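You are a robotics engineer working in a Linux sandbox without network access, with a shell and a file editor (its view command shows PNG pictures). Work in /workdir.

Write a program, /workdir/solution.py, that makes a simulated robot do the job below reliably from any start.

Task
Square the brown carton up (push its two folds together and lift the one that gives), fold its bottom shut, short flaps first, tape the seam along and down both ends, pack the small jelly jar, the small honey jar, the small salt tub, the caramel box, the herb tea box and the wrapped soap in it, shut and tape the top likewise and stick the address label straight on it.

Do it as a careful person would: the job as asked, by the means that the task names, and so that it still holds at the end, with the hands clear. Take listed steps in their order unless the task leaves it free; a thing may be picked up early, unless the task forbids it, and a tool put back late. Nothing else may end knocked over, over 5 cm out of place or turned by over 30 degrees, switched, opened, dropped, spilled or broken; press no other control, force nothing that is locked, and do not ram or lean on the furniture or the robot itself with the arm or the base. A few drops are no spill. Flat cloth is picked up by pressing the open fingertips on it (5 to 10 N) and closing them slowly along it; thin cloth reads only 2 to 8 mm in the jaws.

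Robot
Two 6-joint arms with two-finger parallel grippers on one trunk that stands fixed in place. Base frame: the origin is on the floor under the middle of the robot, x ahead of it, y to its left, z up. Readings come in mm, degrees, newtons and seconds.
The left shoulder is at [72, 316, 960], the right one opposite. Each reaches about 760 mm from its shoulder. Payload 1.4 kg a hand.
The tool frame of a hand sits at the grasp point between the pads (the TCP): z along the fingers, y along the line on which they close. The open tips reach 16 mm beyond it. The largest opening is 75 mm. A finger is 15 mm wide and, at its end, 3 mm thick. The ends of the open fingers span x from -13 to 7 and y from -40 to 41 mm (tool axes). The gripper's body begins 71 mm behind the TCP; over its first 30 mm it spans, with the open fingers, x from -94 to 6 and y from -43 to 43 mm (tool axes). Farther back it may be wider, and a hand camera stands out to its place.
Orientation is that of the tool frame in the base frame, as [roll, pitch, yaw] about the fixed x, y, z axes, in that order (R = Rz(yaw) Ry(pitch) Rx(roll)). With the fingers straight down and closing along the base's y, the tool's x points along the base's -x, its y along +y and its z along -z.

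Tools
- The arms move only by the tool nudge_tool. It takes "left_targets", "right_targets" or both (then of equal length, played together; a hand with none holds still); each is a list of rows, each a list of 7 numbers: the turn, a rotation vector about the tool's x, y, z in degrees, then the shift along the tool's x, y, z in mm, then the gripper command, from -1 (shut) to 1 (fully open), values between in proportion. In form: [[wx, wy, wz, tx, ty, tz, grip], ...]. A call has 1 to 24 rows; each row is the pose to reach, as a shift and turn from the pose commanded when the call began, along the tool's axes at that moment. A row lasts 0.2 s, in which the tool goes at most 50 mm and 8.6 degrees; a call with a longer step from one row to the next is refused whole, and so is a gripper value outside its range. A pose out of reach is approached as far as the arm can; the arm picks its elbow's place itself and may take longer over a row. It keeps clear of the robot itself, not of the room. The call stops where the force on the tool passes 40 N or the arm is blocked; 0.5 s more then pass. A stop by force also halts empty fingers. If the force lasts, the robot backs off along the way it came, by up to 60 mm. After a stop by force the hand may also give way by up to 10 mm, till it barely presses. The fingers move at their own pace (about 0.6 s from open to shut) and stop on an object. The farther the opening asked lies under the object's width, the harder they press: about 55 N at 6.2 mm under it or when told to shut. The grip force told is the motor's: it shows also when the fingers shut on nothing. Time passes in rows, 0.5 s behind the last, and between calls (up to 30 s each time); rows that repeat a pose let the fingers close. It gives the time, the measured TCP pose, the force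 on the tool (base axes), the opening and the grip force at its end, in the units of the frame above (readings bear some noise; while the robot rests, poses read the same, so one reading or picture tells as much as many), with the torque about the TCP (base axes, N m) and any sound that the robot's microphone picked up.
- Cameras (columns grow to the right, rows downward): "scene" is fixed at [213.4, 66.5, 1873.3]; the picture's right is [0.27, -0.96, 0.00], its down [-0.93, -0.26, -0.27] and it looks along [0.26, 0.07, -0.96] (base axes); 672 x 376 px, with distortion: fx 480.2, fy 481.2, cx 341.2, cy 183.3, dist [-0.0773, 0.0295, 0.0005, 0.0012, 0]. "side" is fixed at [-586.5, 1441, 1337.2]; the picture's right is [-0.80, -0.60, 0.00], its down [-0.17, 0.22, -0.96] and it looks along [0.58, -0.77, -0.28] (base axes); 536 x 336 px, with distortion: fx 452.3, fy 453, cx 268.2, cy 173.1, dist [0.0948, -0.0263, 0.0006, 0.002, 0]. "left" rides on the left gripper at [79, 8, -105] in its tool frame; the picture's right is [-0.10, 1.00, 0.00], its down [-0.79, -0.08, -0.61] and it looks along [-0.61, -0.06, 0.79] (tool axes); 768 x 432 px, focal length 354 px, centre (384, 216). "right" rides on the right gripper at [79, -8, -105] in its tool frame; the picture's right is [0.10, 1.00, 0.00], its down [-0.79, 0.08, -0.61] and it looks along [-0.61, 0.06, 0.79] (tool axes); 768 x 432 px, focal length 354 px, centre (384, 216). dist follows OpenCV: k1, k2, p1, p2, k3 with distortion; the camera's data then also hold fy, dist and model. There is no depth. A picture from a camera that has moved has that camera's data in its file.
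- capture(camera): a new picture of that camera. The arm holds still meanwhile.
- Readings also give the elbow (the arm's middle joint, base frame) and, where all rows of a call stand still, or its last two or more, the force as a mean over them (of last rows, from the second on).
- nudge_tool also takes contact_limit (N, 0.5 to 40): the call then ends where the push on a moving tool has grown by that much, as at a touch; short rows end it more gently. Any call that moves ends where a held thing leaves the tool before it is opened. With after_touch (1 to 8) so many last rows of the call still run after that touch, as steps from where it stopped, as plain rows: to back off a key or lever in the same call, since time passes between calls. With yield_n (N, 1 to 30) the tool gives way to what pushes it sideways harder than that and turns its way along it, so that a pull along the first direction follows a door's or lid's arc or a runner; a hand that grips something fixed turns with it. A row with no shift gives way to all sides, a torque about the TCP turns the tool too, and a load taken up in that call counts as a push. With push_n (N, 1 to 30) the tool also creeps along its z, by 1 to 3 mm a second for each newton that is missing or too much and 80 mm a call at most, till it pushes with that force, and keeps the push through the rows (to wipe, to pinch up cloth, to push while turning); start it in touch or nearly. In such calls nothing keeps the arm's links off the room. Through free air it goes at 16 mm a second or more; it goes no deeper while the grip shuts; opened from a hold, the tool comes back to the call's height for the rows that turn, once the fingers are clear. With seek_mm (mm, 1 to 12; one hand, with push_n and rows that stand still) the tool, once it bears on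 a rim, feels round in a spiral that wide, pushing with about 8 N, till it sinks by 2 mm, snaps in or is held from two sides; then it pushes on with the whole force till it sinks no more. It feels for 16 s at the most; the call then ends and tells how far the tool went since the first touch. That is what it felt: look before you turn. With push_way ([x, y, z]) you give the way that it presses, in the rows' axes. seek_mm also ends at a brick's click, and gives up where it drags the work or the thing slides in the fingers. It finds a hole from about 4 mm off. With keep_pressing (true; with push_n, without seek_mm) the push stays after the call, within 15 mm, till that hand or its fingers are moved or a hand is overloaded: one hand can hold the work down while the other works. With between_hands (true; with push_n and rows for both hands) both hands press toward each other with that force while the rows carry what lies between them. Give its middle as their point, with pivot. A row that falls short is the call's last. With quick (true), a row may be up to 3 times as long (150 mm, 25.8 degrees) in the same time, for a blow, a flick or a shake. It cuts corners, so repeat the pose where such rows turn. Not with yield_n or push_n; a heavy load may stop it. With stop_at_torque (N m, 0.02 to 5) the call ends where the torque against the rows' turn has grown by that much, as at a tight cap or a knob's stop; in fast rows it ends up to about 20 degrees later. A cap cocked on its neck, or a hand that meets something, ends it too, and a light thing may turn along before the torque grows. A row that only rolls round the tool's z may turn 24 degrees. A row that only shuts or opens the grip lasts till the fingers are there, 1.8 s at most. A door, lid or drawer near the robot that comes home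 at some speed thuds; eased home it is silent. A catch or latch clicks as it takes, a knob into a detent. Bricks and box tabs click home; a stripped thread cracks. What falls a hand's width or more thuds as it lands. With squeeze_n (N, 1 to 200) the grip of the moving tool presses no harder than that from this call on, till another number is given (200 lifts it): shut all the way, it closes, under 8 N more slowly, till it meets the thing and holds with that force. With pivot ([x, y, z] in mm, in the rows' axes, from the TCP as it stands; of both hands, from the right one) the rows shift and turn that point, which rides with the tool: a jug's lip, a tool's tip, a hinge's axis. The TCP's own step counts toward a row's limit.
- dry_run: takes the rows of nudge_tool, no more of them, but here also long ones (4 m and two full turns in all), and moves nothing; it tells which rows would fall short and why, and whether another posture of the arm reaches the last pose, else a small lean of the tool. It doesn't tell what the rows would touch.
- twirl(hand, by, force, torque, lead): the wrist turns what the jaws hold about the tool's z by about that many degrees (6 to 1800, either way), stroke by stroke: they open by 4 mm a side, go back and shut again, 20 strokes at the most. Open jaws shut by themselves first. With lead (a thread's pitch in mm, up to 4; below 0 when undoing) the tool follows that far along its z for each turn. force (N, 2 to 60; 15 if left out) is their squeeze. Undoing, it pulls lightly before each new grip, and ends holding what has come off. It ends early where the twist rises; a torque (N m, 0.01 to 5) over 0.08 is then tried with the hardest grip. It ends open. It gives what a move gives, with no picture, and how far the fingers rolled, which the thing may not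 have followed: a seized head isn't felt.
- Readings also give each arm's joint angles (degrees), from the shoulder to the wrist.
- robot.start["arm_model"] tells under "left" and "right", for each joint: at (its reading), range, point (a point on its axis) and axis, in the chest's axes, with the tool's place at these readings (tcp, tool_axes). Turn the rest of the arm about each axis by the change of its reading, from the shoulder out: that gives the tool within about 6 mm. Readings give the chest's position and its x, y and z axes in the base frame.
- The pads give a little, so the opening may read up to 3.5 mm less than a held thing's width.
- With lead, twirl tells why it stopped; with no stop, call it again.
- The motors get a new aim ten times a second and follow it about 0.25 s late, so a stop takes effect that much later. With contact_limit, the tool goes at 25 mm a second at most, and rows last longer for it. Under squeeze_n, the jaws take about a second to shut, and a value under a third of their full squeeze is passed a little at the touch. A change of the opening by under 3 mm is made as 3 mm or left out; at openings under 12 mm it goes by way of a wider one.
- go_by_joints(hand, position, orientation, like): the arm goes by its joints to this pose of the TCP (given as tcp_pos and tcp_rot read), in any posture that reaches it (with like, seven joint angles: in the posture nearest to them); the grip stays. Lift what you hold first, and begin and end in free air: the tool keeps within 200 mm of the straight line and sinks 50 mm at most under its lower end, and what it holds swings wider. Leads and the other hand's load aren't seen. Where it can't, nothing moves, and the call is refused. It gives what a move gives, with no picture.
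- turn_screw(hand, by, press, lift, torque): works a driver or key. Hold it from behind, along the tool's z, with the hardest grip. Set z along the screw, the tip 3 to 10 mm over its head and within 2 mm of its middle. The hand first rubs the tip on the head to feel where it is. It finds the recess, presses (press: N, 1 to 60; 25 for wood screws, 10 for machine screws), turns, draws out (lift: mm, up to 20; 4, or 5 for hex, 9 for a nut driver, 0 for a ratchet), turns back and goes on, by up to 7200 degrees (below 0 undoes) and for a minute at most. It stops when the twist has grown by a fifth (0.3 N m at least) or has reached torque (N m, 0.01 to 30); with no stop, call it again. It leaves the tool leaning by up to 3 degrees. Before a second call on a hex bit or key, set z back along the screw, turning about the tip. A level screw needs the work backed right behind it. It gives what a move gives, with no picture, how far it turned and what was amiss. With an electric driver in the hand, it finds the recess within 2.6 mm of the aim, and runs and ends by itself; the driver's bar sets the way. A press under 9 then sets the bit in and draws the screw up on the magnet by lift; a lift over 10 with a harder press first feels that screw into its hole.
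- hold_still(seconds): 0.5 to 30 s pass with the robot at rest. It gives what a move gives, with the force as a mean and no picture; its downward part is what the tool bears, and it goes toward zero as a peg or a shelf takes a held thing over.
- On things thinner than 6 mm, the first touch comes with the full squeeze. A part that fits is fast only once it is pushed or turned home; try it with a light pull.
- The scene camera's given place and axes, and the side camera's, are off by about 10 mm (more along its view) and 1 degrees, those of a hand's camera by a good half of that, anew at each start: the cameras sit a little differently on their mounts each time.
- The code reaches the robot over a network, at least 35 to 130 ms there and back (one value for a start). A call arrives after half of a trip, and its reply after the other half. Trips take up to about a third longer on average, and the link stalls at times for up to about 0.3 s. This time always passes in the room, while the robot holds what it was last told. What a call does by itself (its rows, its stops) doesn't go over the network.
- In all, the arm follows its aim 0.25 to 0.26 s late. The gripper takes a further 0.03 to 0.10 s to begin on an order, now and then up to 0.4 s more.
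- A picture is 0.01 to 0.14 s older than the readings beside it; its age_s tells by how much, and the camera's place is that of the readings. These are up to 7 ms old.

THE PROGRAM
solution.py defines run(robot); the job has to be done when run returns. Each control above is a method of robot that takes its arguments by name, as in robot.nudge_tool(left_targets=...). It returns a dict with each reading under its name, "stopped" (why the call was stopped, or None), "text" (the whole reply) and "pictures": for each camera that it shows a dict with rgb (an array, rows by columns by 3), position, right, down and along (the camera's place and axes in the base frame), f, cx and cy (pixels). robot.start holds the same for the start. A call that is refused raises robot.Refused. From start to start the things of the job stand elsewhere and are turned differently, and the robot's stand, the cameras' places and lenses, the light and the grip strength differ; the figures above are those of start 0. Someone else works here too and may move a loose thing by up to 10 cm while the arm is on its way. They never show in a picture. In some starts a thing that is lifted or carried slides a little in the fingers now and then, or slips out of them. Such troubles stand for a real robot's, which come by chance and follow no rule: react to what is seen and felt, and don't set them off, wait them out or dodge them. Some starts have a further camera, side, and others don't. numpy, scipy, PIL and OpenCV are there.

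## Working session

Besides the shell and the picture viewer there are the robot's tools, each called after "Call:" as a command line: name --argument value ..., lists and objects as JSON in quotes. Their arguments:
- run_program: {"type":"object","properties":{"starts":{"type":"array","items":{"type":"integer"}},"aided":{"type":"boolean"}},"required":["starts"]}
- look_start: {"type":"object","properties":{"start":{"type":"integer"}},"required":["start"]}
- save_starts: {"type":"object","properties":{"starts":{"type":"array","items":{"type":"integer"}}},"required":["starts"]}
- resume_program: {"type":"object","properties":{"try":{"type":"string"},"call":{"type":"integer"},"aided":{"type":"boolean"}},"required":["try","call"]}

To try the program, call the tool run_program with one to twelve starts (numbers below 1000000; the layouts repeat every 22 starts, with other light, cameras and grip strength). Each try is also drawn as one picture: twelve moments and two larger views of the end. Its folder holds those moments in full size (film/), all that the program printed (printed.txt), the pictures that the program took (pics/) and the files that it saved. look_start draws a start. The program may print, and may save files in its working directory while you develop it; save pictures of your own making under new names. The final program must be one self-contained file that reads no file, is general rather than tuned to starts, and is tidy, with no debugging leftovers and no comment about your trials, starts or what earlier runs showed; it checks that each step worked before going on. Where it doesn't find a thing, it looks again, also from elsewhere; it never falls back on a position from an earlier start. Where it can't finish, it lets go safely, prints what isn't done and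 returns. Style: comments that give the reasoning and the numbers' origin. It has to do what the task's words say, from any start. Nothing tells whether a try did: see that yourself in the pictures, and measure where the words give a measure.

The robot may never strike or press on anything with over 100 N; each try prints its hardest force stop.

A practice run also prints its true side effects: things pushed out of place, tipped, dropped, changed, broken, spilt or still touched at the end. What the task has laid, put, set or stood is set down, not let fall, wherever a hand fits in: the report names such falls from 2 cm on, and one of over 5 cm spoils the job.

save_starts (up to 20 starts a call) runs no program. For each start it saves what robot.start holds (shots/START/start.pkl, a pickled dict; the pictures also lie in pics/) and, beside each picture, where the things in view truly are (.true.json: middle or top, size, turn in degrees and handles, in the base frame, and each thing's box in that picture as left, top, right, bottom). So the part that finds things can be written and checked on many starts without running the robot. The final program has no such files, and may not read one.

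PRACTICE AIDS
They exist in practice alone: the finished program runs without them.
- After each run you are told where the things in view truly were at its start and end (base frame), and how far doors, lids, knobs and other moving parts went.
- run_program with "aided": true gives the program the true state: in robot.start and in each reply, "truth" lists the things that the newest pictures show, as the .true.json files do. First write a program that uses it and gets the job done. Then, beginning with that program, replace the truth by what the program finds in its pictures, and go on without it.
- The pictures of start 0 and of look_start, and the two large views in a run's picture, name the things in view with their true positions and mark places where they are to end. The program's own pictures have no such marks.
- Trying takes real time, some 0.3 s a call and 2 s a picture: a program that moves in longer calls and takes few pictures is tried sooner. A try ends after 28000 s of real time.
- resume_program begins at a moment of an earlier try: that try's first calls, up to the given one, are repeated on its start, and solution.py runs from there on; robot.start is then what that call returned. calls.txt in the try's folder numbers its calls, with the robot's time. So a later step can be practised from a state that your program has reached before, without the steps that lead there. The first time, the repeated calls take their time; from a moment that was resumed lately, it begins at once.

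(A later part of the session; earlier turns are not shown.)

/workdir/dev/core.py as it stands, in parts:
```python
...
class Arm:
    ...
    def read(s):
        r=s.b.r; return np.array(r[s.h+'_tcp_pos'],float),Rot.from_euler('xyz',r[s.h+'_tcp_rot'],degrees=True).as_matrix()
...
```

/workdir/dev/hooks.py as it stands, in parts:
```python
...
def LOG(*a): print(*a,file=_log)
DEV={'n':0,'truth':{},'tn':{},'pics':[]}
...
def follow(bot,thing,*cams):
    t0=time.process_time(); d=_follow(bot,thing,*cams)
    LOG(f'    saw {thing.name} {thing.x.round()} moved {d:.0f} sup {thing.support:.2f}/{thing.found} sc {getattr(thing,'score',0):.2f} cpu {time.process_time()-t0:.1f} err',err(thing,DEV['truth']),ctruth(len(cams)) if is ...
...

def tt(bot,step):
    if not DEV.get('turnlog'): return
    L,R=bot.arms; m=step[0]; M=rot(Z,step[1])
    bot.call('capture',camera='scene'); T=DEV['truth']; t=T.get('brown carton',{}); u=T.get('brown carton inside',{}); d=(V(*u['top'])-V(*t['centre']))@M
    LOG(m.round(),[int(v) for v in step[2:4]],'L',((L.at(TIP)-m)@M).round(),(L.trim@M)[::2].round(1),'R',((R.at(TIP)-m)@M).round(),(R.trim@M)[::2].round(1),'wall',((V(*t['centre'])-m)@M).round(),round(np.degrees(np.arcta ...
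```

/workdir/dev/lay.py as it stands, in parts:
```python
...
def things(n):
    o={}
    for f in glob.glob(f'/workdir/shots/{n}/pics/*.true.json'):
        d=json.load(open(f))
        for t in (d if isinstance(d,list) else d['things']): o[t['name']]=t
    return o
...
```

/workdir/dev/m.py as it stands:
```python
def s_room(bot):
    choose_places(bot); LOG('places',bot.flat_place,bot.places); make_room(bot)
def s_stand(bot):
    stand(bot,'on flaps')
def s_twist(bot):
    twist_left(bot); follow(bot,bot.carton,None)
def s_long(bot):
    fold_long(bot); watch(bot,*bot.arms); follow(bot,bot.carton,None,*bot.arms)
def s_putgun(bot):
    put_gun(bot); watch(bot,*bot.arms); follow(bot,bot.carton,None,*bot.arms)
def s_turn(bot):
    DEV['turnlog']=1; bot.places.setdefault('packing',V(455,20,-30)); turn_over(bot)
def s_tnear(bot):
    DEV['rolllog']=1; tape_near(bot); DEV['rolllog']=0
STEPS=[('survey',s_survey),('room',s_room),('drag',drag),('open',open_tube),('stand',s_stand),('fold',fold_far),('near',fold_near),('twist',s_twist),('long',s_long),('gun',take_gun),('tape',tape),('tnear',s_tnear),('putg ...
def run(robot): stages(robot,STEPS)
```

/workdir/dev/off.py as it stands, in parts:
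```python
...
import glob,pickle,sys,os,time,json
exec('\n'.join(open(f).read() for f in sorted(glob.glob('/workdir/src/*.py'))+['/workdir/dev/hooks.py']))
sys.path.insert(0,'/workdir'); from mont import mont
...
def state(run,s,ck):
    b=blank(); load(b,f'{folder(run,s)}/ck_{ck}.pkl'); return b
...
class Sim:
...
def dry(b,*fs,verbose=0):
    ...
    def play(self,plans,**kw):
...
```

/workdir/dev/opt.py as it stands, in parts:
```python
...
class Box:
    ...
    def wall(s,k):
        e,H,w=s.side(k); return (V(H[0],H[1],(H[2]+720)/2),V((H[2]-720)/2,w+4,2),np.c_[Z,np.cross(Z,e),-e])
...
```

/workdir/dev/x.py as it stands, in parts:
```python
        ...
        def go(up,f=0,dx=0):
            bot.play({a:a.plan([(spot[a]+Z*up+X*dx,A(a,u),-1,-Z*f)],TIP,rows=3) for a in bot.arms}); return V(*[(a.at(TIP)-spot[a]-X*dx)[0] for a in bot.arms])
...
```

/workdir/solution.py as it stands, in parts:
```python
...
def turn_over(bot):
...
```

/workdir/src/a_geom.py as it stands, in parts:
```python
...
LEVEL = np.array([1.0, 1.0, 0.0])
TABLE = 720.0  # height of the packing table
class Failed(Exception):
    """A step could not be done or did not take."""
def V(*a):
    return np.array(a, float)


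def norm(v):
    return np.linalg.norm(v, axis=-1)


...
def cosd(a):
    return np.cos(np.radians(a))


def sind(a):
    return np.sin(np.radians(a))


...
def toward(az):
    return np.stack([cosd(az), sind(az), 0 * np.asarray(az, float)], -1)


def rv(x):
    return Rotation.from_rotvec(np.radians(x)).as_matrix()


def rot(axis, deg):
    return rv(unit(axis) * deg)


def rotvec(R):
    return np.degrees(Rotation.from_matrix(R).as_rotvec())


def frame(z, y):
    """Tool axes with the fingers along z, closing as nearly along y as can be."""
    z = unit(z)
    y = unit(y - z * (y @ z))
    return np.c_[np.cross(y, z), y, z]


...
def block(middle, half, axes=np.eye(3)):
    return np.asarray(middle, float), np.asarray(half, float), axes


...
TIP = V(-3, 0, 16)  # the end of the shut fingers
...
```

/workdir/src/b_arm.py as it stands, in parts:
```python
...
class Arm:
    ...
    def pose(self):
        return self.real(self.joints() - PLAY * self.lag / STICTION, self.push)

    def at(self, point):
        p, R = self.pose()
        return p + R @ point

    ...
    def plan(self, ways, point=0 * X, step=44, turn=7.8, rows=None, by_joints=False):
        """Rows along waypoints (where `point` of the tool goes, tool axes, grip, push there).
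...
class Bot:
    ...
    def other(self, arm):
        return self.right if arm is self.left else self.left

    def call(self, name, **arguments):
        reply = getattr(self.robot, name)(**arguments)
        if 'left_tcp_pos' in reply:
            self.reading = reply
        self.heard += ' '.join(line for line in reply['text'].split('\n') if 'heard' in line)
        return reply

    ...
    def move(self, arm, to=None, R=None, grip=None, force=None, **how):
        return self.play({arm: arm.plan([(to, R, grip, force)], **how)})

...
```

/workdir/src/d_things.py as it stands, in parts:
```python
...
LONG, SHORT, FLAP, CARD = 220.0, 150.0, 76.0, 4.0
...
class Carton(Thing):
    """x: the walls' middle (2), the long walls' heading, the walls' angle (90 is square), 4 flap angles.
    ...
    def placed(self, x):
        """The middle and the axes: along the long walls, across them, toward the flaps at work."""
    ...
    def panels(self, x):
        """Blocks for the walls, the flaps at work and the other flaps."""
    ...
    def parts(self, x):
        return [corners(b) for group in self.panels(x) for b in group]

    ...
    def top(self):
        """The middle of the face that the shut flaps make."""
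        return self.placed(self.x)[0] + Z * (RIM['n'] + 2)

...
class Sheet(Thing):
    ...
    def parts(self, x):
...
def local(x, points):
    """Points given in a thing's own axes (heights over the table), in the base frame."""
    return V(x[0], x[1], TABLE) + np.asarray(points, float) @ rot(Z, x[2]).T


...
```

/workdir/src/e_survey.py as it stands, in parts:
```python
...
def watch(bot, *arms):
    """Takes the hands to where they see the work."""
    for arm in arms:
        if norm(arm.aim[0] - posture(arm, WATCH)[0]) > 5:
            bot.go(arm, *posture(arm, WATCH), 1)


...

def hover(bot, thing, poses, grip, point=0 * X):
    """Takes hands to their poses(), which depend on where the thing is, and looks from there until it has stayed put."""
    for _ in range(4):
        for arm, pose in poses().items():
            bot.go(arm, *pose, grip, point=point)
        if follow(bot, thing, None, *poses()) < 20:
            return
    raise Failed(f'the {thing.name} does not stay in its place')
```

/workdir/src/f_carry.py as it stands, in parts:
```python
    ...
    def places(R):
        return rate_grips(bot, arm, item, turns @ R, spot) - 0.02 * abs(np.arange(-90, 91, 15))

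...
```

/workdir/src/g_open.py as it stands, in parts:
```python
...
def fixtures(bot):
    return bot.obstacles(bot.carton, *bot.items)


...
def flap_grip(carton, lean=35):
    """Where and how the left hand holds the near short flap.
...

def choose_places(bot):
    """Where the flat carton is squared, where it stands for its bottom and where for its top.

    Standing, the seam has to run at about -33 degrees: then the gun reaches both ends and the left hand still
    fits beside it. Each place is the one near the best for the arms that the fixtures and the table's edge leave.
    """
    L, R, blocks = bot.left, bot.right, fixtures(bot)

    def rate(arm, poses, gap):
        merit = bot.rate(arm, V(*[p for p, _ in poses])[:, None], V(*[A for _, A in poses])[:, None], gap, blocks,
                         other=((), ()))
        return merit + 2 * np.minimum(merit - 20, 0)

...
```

```bash
cd /workdir && grep -n "flap_grip\|stand(" src/*.py dev/m.py | cut -c1-170 && sed -n 1,192p src/h_fold.py
```

```text
src/g_open.py:13:def flap_grip(carton, lean=35):
src/g_open.py:47:    merit += rate(L, [flap_grip(Carton((*local(x, -65 * X)[:2], x[2], 82, 0, 0, 0, 0), 'lying')) for x in xs], 20)
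src/g_open.py:53:        merit += rate(L, [flap_grip(c) for c in cartons], 20) - 0.6 * np.maximum(0, bot.edge + 115 - xs[:, 0])
src/g_open.py:176:def stand(bot, state):
src/g_open.py:180:        grip, R = flap_grip(carton)
src/g_open.py:185:    grip, R = flap_grip(carton)
src/g_open.py:193:    turn, ways = rotvec(flap_grip(goal)[1] @ R.T), []
dev/m.py:3:def s_stand(bot):
dev/m.py:4:    stand(bot,'on flaps')
# =====================================================================================
# Folding the four flaps that are on top. The empty carton slides at under 1 N, so one hand
# always takes up what the other pushes. Flaps spring back to about 0.6 of how far they went,
# which is why each is held until the next one lies over it.
# =====================================================================================
TORQUE = {'a': 0.27, 'n': 0.4}  # N m that bend a short and a long flap


def crease(carton, key):
    """The middle of a flap's crease, the way out of the carton there, and the way along the crease."""
    middle, half, axes = carton.panels(carton.x)[0][FLAPS.index(key)]
    run, up, out = axes.T
    return middle + up * half[1] - out * CARD / 2, out, run


def on_flap(carton, key, angle, radius, over=4, along=0):
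    hinge, out, run = crease(carton, key)
    return hinge + radius * (Z * cosd(angle) - out * sind(angle)) + over * (out * cosd(angle) + Z * sind(angle)) + along * run


def slope(out, R):
    """How far the hand's outline leans over a flap that it pushes inward, from the vertical."""
    roots = grid((-80, 2), (-26, 26), [-66]) @ R.T
    return np.degrees(np.arctan2(-roots @ out, roots[:, 2]).max())


def plough(carton, key, R, angle, along=0):
    """The fingertip's place and push with which the hand's outline holds a flap's edge at this angle."""
    out = crease(carton, key)[1]
    lean = max(slope(out, R), angle)
    radius = FLAP * cosd(lean - angle) if lean > angle else FLAP - 17
    return (on_flap(carton, key, angle, FLAP, along=along) - 17 * (Z * cosd(lean) - out * sind(lean)),
            -(out * cosd(lean) + Z * sind(lean)) * TORQUE[key[0]] * 1000 / radius)


def astride(carton, lean, twist=0):
    """Tool axes that close across the left long flap, which is bent in by `twist`, with the tips leant ahead."""
    _, out, run = crease(carton, 'n+')
    return frame((out * sind(twist) - Z * cosd(twist)) * cosd(lean) + run * sind(lean), out * cosd(twist) + Z * sind(twist))


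def inner_tip(gap):
    return TIP - Y * (max(gap, 4) / 2 + 1.5)


def lift(bot, *arms, height=90):
    plans = {}
    for arm in arms:
        p, R = arm.aim
        plans[arm] = arm.plan([(p + Z * height, arm.reaching(R, p + Z * height), None, 0 * X)], step=30)
    bot.play(plans)


def pusher(arm, carton, key, along, tilt, az, camera):
    """Tool axes, given against the seam's heading, for a push from over this flap's edge to where it lies flat."""
    return arm.reaching(leaning(tilt, carton.x[2] + az, carton.x[2] + camera), on_flap(carton, key, 0, 95, 22, along),
                        on_flap(carton, key, 90, 57, 0, along), point=TIP)


def press_down(bot, arm, height, point=TIP, most=15):
    """Bears on harder until the point, which is aimed lower, is down at this height. Tells whether it presses there."""
    for _ in range(5):
        if arm.at(point)[2] > height:
            bot.creep(arm, [(None,) * 4], point, most=most)
    return arm.at(point)[2] <= height and arm.felt(point)[2] < -2


def fold_far(bot):
    """The right hand ploughs the far flap in while the left one holds the near flap.

    The flap's corner rubs on a long flap until it has wedged the walls square. In the empty
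    carton it is overbent, so that it rests low enough to keep them so.
    """
    L, R, carton = bot.left, bot.right, bot.carton
    deepest = 118 if carton.state == 'on flaps' else 104
    for _ in range(3):
        hover(bot, carton, lambda: {R: (on_flap(carton, 'a+', 0, 120, 35), pusher(R, carton, 'a+', 0, 40, 55, -96))}, -1, TIP)
        A = R.aim[1]
        bot.move(R, plough(carton, 'a+', A, -12)[0] + Z * 3, A, point=TIP, step=25)
        bot.creep(R, [(p, None, None, f * min(0.8, 0.3 + angle / 30)) for angle in np.linspace(0, deepest, 10)
                      for p, f in [plough(carton, 'a+', A, angle)]],
                  answer=lambda push: L.plan([(None, None, None, -0.7 * push * LEVEL)], rows=1))
        down = press_down(bot, R, carton.top[2] - 6)
        st(bot)
        bot.play({R: R.plan([(plough(carton, 'a+', A, 70)[0] + Z * 5, None, None, 0 * X), (hook(carton, A)[0] + Z * 30,)],
                            TIP, rows=2), L: L.plan([(None, None, None, 0 * X)], rows=3)})
        if down:
            return carton.expect(far=0.6 * deepest - 8)
    raise Failed('the far flap did not fold')


def hook(carton, R):
    """The right fingertip's place and push as a backstop over the far crease."""
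    hinge, out, _ = crease(carton, 'a+')
    lean = slope(out, R)
    return hinge + 3 * out + 2 * Z - 20 * (Z * cosd(lean) - out * sind(lean)), -3 * (out + Z * np.tan(np.radians(lean)))


def fold_near(bot):
    """The left hand stands astride the left long flap and sweeps the near flap down with its inner finger.

    The push is level and the hand nearly upright at first: a hand that leans into its push ducks and jams.
    It ends leaning and near the crease, so that its palm stays behind the end of the long flap.
    """
    L, R, carton = bot.left, bot.right, bot.carton
    hinge, out, run = crease(carton, 'a-')
    hinge, tip = hinge + 14 * run, inner_tip(75)
    bot.move(L, grip=0)
    lift(bot, L, height=50)
    bot.move(L, hinge + out * 20 + Z * 100, astride(carton, 15), 1, point=tip, by_joints=True)
    stop, hold = hook(carton, R.aim[1])
    bot.play({L: L.plan([(hinge + out * 14 + Z * 56,)], tip, rows=3), R: R.plan([(stop, None, None, 0.2 * hold)], TIP, rows=3)})
    # Inward and up from the crease (mm), lean, push inward and down (N):
    steps = ((0, 56, 15, 2, 0), (14, 55, 15, 3.3, 0), (30, 51, 15, 3.5, .8), (42, 46, 15, 3.3, 1.5), (47, 36, 21, 3, 2.5),
             (48, 25, 28, 2.5, 3.5), (47, 15, 35, 1.5, 5), (44, 8, 41, .5, 6.5), (41, 3, 46, 0, 7))
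    bot.creep(L, [(hinge - out * d + Z * h, astride(carton, lean), None, -out * level - Z * down)
                  for d, h, lean, level, down in steps], tip,
              answer=lambda push: R.plan([(None, None, None, hold * np.clip(-push @ out / 3.3, 0.2, 1.5))], TIP, rows=1))
    down = press_down(bot, L, hinge[2] + 9, tip)  # the leaning finger's heel is 7 mm under its middle
    st(bot)
    bot.play({R: R.plan([(stop + Z * 30, None, None, 0 * X), (on_flap(carton, 'a+', 45, 60, 6),)], TIP, rows=2)})
    bot.creep(R, [(on_flap(carton, 'a+', angle, 60), None, None, -4 * Z * (angle > 70)) for angle in (62, 76, 88, 97)])
    down &= press_down(bot, R, hinge[2] + 3)
    carton.expect(near=90, far=90)
    st(bot)
    if not down:
        raise Failed('the short flaps did not fold')


def twist_left(bot):
    """The left hand shuts on the left long flap and twists it in, until it keeps the short ones down by itself."""
    L, R, carton = bot.left, bot.right, bot.carton
    hinge, out, run = crease(carton, 'a-')
    spot, push, rows = hinge - out * 41 + Z * 3, Z * L.pushing[2], []
    for gap, across, twist in ((62, 30, 3), (50, 44, 6), (40, 55, 8), (40, 55, 8), (33, 58, 16), (27, 61, 24), (20, 65, 32),
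                               (13, 68, 41), (7, 70, 49), (0, 70, 57)):
        rows += L.plan([(spot + run * across, astride(carton, 46, twist), opening(gap), push)], inner_tip(gap), rows=1)
    bot.play({L: rows})
    st(bot)
    carton.expect(left=57)
    lift(bot, R)
    bot.move(L, spot + run * 70, astride(carton, 46, 33), point=inner_tip(0))
    carton.expect(left=33, far=86)
    if not 1 < L.gap < 12:
        raise Failed('the long flap is not in the fingers')


def fold_long(bot):
    """Folds the right long flap against the left hand's hold, then the left one."""
    L, R, carton = bot.left, bot.right, bot.carton
    A, held_at, placed = pusher(R, carton, 'n-', 40, 20, 10, -146), L.pose(), carton.x.copy()
    bot.go(R, plough(carton, 'n-', A, 0, 40)[0] + Z * 35 + crease(carton, 'n-')[1] * 12, A, -1, point=TIP)
    hinge, out, run = crease(carton, 'n-')
    bot.move(R, hinge + run * 40 + out * 18 + Z * 60, point=TIP, step=25)

    def ways():
        # Inward and up from the crease (mm), push inward and down (N):
        for d, h, level, down in ((-8, 60, 2, 1), (3, 59, 4.5, 2.5), (16, 56, 5.5, 3.5), (29, 51, 6, 4), (41, 42, 5.5, 5),
                                  (50, 30, 4.5, 6.5), (55, 17, 3, 7.5), (57, 6, 1.5, 9), (57, 2, 0, 12)):
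            p, B = L.pose()  # the carton goes with the hand that holds it
            turn = rotvec(B @ held_at[1].T)[2]
            carton.x[:3] = (p + rot(Z, turn) @ (placed[:3] - held_at[0])) * LEVEL + Z * (placed[2] + turn)
            hinge, out, run = crease(carton, 'n-')
            yield hinge + run * 40 - out * d + Z * h, None, None, -out * level - Z * down

    # The left hand answers as if it reached to where the push is: that takes up its torque too.
    bot.creep(R, ways(), most=16, answer=lambda push: L.plan([(None, None, None, -0.85 * push * LEVEL)],
                                                             (R.at(TIP) - L.aim[0]) @ L.aim[1], rows=1))
    st(bot)
    carton.expect(right=92, left=28)
    bot.move(L, grip=opening(25), force=0 * X, rows=3)
    bot.move(L, L.aim[0] - L.aim[1][:, 2] * 70)
    A = pusher(L, carton, 'n+', -50, 50, 11, -158)
    bot.go(L, plough(carton, 'n+', A, 28, -50)[0] + Z * 35 + crease(carton, 'n+')[1] * 8, A, -1, point=TIP)
    bot.creep(L, [(p, None, None, f * np.clip((angle - 20) / 30, 0, 0.8)) for angle in (18, 32, 46, 60, 73, 85, 92)
                  for p, f in [plough(carton, 'n+', A, angle, -50)]])
    st(bot)
    down = max(arm.at(TIP)[2] for arm in bot.arms) < carton.top[2] + 14
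    lift(bot, L, R)
    carton.expect(left=51, right=51, far=88, near=88)
    if not down:
        raise Failed('the long flaps did not fold')


def fold(bot):
    fold_far(bot)
    fold_near(bot)
    twist_left(bot)
    follow(bot, bot.carton, None)
    fold_long(bot)
    watch(bot, *bot.arms)
    follow(bot, bot.carton, None, *bot.arms)
```

```bash
cd /workdir && python3 - <<'E'
s=open('src/g_open.py').read()
i=s.index('def flap_grip'); j=s.index('def choose_places')
s=s[:i]+'''def flap_grip(carton, side=-1):
    """Where and how the left hand holds the near short flap, or the right hand the right long one.

    It leans along the flap, so that it can do so before and after a quarter turn, and holds so far
    toward one corner that the fingers' flared roots stay clear of the flap at the other.
    """
    flap, off, lean = (1, 43, 35) if side < 0 else (3, 15, 15)
    middle, _, axes = carton.panels(carton.x)[1][flap]
    run, reach, face = axes.T
    return middle + reach * 31 - run * off, frame(-reach * cosd(lean) - run * sind(lean), -side * face)


'''+s[j:]
i=s.index('def stand(')
s=s[:i]+'''def seize_flap(bot, arm):
    carton = bot.carton

    def above():
        grip, R = flap_grip(carton, arm.side)
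        up = carton.placed(carton.x)[3]
        return {arm: (grip + up * 55 + Z * 130 * (1 - up[2]), rot(R[:, 1], 15) @ R if up[2] < 1 else R)}

    for _ in range(3):
        hover(bot, carton, above, 0.2, also=[bot.other(arm)])
        (grip, R), w = flap_grip(carton, arm.side), carton.placed(carton.x)[3]
        bot.move(arm, grip + w * 42 + Z * 12 * (1 - w[2]), rot(R[:, 1], 8 * (1 - w[2]) + 1e-6) @ R)
        bot.move(arm, grip, R, step=12)
        bot.play({arm: arm.plan([(None, None, -1)])}, squeeze_n=200)
        if 1 < arm.gap < 8:
            return
        let_go(bot, arm)
    raise Failed('the flap was missed')


def let_go(bot, arm):
    """Opens the fingers on a flap and draws them off it."""
    bot.move(arm, grip=0, force=0 * X)
    bot.move(arm, arm.aim[0] + bot.carton.placed(bot.carton.x)[3] * 50, step=25)


def stand(bot, arm, place, state):
    """The hand takes a flap and swings the carton to this place, with the flaps at work on top."""
    carton = bot.carton
    seize_flap(bot, arm)
    (grip, R), middle = flap_grip(carton, arm.side), carton.placed(carton.x)[0]
    arm.load = 1.2, R.T @ (middle - grip)
    goal = Carton(np.r_[place, carton.x[3:]], state)
    turn, ways = rotvec(flap_grip(goal, arm.side)[1] @ R.T), []
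    end, bulk = goal.placed(goal.x)[0], np.concatenate(carton.parts(carton.x)) - middle
    for t in np.linspace(0, 1, 6):
        T = rv(turn * t)
        p = (middle + (end - middle) * t) * LEVEL + Z * (TABLE + 25 - 15 * t - (bulk @ T[2]).min())
        ways.append((p + T @ (grip - middle), T @ R))
    bot.play({arm: arm.plan(ways, step=25, turn=5)})
    arm.load = None
    bot.move(arm, end + T @ (grip - middle) - Z * 3, step=8)
    bot.move(arm, *arm.pose())  # wherever it has come down, the hand neither carries nor presses it
    bot.things[0] = bot.carton = goal
'''
open('src/g_open.py','w').write(s)
s=open('src/e_survey.py').read()
s=s.replace('''def hover(bot, thing, poses, grip, point=0 * X):''','''def hover(bot, thing, poses, grip, point=0 * X, also=()):''').replace('follow(bot, thing, None, *poses()) < 20','follow(bot, thing, None, *poses(), *also) < 20')
open('src/e_survey.py','w').write(s)
s=open('dev/m.py').read()
s=s.replace("stand(bot,'on flaps')","stand(bot,bot.left,bot.places['on flaps'],'on flaps')").replace("V(455,20,-30)); turn_over(bot)","V(450,10,-33)); tip_over(bot)").replace("('turn',s_turn)]","('turn',s_turn),('right',set_upright)]")
open('dev/m.py','w').write(s)
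s=open('dev/hooks.py').read()
i=s.index('def tt(')
s=s[:i]+'''def tt(bot,step):
    if not DEV.get('turnlog'): return
    L,R=bot.arms; m=local(bot.carton.x,V(step[0],0,step[1])); M=rot(Z,bot.carton.x[2])
    bot.call('capture',camera='scene'); T=DEV['truth']; t=T.get('brown carton',{}); u=T.get('brown carton inside',{}); d=(V(*u['top'])-V(*t['centre']))@M
    LOG([int(v) for v in step],'L',((L.at(TIP)-m)@M).round(),'R',((R.at(PAD)-m)@M).round(),'wall',((V(*t['centre'])-m)@M).round() if DEV['tn']['brown carton']==DEV['n'] else '',round(np.degrees(np.arctan2(d[0],d[2]))) if DEV['tn']['brown carton inside']==DEV['n'] else '')
'''
open('dev/hooks.py','w').write(s)
E
cat > src/j_turn.py <<'E'
# =====================================================================================
# Turning the carton over. On its flaps it offers nothing to grip, so it is pinched by its long walls
# and rolled onto its far end. The fingers' backs are slippery: the right hand bears it with the edge
# of a pad, and the left fingertip only backs that up. On end, it is taken by a flap.
# =====================================================================================
HALF = SHORT / 2 + CARD
PAD = V(-3, -37.5, 16)  # the end of the right hand's outer pad
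SQUEEZE = 6.0  # from about 9 N on, the soft arms twist aside
# The pinch, 30 mm from the top and the near end, as the carton rolls over the flaps' edge: how far along the
# seam from the carton's middle, how high, and how far the right hand leans back. It turns with the carton at first.
ROLL = ((-80, 149, 65), (-78, 175, 57), (-72, 205, 45), (-62, 231, 30), (-45, 250, 12), (-10, 245, 10), (25, 232, 10),
        (55, 215, 10), (75, 200, 10), (88, 187, 10))


def backing_axes(bot):
    """The left tool's axes against the seam. It leans well into its wall and stays beside what the carton sweeps."""
    x, turn = bot.carton.x, rot(Z, bot.carton.x[2])
    Rs = V(*[rot(z, spin) @ frame(z, Y) for tilt in (45, 55, 65) for az in range(-90, -39, 10) for spin in range(0, 360, 20)
             for z in [toward(az) * sind(tilt) - Z * cosd(tilt)]])
    spots = local(x, [(along, HALF + off, height) for along, height, _ in ROLL[::3] for off in (0, 25)])
    swept = block(local(x, 150 * Z), (250, HALF, 200), turn)
    merit = bot.rate(bot.left, spots - (turn @ Rs @ TIP)[:, None], (turn @ Rs)[:, None], 0, fixtures(bot) + [swept], 12, other=((), ()))
    return Rs[(merit - 20 * Rs[:, 1, 2]).argmax()]


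def tip_over(bot):
    L, R, carton = bot.left, bot.right, bot.carton
    backing = backing_axes(bot)

    def ways(along, height, lean, off=0, force=0):
        turn = rot(Z, carton.x[2])
        # The pad bites while it is within about 40 degrees of the wall. The other finger stays behind the end wall.
        bearing = frame(Y * sind(40) + (X * sind(lean) - Z * cosd(lean)) * cosd(40), Y)
        # Pushing a little higher, the left finger keeps its side from sagging.
        return {L: (local(carton.x, (along, HALF + off, height + 6)), turn @ backing, -1, -force * turn[:, 1]),
                R: (local(carton.x, (along, -HALF - off, height)), turn @ bearing, 1, force * turn[:, 1])}

    def pinch(*step):
        bot.play({arm: arm.plan([way], point, rows=3) for (arm, way), point in zip(ways(*step).items(), (TIP, PAD))})
        tt(bot, step)

    for _ in range(4):
        for (arm, way), point in zip(ways(*ROLL[0], 30).items(), (TIP, PAD)):
            bot.go(arm, *way[:3], point=point)
        if follow(bot, carton, None, L, R) < 15:
            break
    for off, force in ((10, 0), (-1, 0), (0, 2), (0, SQUEEZE)):
        pinch(*ROLL[0], off, force)
    if abs(norm(L.at(TIP) - R.at(PAD)) - 2 * HALF) > 16:
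        raise Failed('the carton is not between the fingers')
    for step in ROLL[1:]:
        pinch(*step, 0, SQUEEZE)
    along, height, lean = ROLL[-1]
    for step in ((height, lean, 0, 2), (height + 3, lean, 0), (height + 20, lean + 10, 25)):
        pinch(along, *step)
    bot.things[0] = bot.carton = Carton((*local(carton.x, X * (along - 22))[:2], carton.x[2], 90, 0, 0, 0, 0), 'on end')
    watch(bot, L, R)
    follow(bot, bot.carton, None, L, R)


def set_upright(bot):
    stand(bot, bot.right, bot.places['packing'], 'upright')
    let_go(bot, bot.right)
    watch(bot, *bot.arms)
    follow(bot, bot.carton, None, *bot.arms)
E
cat > /tmp/t6.py <<'E'
exec(open('/workdir/dev/off.py').read())
b=state(76,1,'turn'); b.places['packing']=V(450,10,-33); DEV['carton']=1
print(backing_axes(b).T.round(2).tolist())
dry(b,tip_over,set_upright)
E
export OMP_NUM_THREADS=1 OPENBLAS_NUM_THREADS=1; python3 /tmp/t6.py
```

```text
[[-0.59, 0.0, -0.81], [0.56, 0.72, -0.41], [0.58, -0.69, -0.42]]
t47 tip_overR:mount21=-6 pinchR:mount21=-3 watchR:J4=1  standR:carto8=-20 let_goR:J4=-2 
```

```bash
cd /workdir; ls; wc -l src/*.py dev/*.py; cat dev/m.py; cat src/j_turn.py
```

```text
build.py
chk.py
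dev
mont.py
pics
runs
shots
solution.py
src
start0
v
   212 src/a_geom.py
   332 src/b_arm.py
   308 src/c_see.py
   311 src/d_things.py
   112 src/e_survey.py
   110 src/f_carry.py
   220 src/g_open.py
   192 src/h_fold.py
   247 src/i_tape.py
    65 src/j_turn.py
    36 dev/cal1.py
    25 dev/cal2.py
    21 dev/cam.py
   152 dev/core.py
    43 dev/design.py
    45 dev/ex.py
    47 dev/fl2.py
    48 dev/fl3.py
    47 dev/fl4.py
    98 dev/flaps.py
    58 dev/fold.py
   119 dev/hooks.py
    15 dev/id1.py
    18 dev/id2.py
     8 dev/id3.py
   140 dev/job.py
    49 dev/kin.py
    28 dev/lay.py
   106 dev/lib.py
    16 dev/m.py
    83 dev/off.py
    90 dev/opt.py
    46 dev/path.py
    49 dev/pnp1.py
    23 dev/s1.py
    13 dev/s2.py
    19 dev/sil.py
    15 dev/sv.py
    15 dev/t1.py
     7 dev/t2.py
    15 dev/t3.py
    23 dev/t4.py
    20 dev/tips.py
    40 dev/tp.py
    19 dev/vw.py
    13 dev/x.py
  3718 total
def s_room(bot):
    choose_places(bot); LOG('places',bot.flat_place,bot.places); make_room(bot)
def s_stand(bot):
    stand(bot,bot.left,bot.places['on flaps'],'on flaps')
def s_twist(bot):
    twist_left(bot); follow(bot,bot.carton,None)
def s_long(bot):
    fold_long(bot); watch(bot,*bot.arms); follow(bot,bot.carton,None,*bot.arms)
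def s_putgun(bot):
    put_gun(bot); watch(bot,*bot.arms); follow(bot,bot.carton,None,*bot.arms)
def s_turn(bot):
    DEV['turnlog']=1; bot.places.setdefault('packing',V(450,10,-33)); tip_over(bot)
def s_tnear(bot):
    DEV['rolllog']=1; tape_near(bot); DEV['rolllog']=0
STEPS=[('survey',s_survey),('room',s_room),('drag',drag),('open',open_tube),('stand',s_stand),('fold',fold_far),('near',fold_near),('twist',s_twist),('long',s_long),('gun',take_gun),('tape',tape),('tnear',s_tnear),('putgun',s_putgun),('turn',s_turn),('right',set_upright)]
def run(robot): stages(robot,STEPS)
# =====================================================================================
# Turning the carton over. On its flaps it offers nothing to grip, so it is pinched by its long walls
# and rolled onto its far end. The fingers' backs are slippery: the right hand bears it with the edge
# of a pad, and the left fingertip only backs that up. On end, it is taken by a flap.
# =====================================================================================
HALF = SHORT / 2 + CARD
PAD = V(-3, -37.5, 16)  # the end of the right hand's outer pad
SQUEEZE = 6.0  # from about 9 N on, the soft arms twist aside
# The pinch, 30 mm from the top and the near end, as the carton rolls over the flaps' edge: how far along the
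# seam from the carton's middle, how high, and how far the right hand leans back. It turns with the carton at first.
ROLL = ((-80, 149, 65), (-78, 175, 57), (-72, 205, 45), (-62, 231, 30), (-45, 250, 12), (-10, 245, 10), (25, 232, 10),
        (55, 215, 10), (75, 200, 10), (88, 187, 10))


def backing_axes(bot):
    """The left tool's axes against the seam. It leans well into its wall and stays beside what the carton sweeps."""
    x, turn = bot.carton.x, rot(Z, bot.carton.x[2])
    Rs = V(*[rot(z, spin) @ frame(z, Y) for tilt in (45, 55, 65) for az in range(-90, -39, 10) for spin in range(0, 360, 20)
             for z in [toward(az) * sind(tilt) - Z * cosd(tilt)]])
    spots = local(x, [(along, HALF + off, height) for along, height, _ in ROLL[::3] for off in (0, 25)])
    swept = block(local(x, 150 * Z), (250, HALF, 200), turn)
    merit = bot.rate(bot.left, spots - (turn @ Rs @ TIP)[:, None], (turn @ Rs)[:, None], 0, fixtures(bot) + [swept], 12, other=((), ()))
    return Rs[(merit - 20 * Rs[:, 1, 2]).argmax()]


def tip_over(bot):
    L, R, carton = bot.left, bot.right, bot.carton
    backing = backing_axes(bot)

    def ways(along, height, lean, off=0, force=0):
        turn = rot(Z, carton.x[2])
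        # The pad bites while it is within about 40 degrees of the wall. The other finger stays behind the end wall.
        bearing = frame(Y * sind(40) + (X * sind(lean) - Z * cosd(lean)) * cosd(40), Y)
        # Pushing a little higher, the left finger keeps its side from sagging.
        return {L: (local(carton.x, (along, HALF + off, height + 6)), turn @ backing, -1, -force * turn[:, 1]),
                R: (local(carton.x, (along, -HALF - off, height)), turn @ bearing, 1, force * turn[:, 1])}

    def pinch(*step):
        bot.play({arm: arm.plan([way], point, rows=3) for (arm, way), point in zip(ways(*step).items(), (TIP, PAD))})
        tt(bot, step)

    for _ in range(4):
        for (arm, way), point in zip(ways(*ROLL[0], 30).items(), (TIP, PAD)):
            bot.go(arm, *way[:3], point=point)
        if follow(bot, carton, None, L, R) < 15:
            break
    for off, force in ((10, 0), (-1, 0), (0, 2), (0, SQUEEZE)):
        pinch(*ROLL[0], off, force)
    if abs(norm(L.at(TIP) - R.at(PAD)) - 2 * HALF) > 16:
        raise Failed('the carton is not between the fingers')
    for step in ROLL[1:]:
        pinch(*step, 0, SQUEEZE)
    along, height, lean = ROLL[-1]
    for step in ((height, lean, 0, 2), (height + 3, lean, 0), (height + 20, lean + 10, 25)):
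        pinch(along, *step)
    bot.things[0] = bot.carton = Carton((*local(carton.x, X * (along - 22))[:2], carton.x[2], 90, 0, 0, 0, 0), 'on end')
    watch(bot, L, R)
    follow(bot, bot.carton, None, L, R)


def set_upright(bot):
    stand(bot, bot.right, bot.places['packing'], 'upright')
    let_go(bot, bot.right)
    watch(bot, *bot.arms)
    follow(bot, bot.carton, None, *bot.arms)
```

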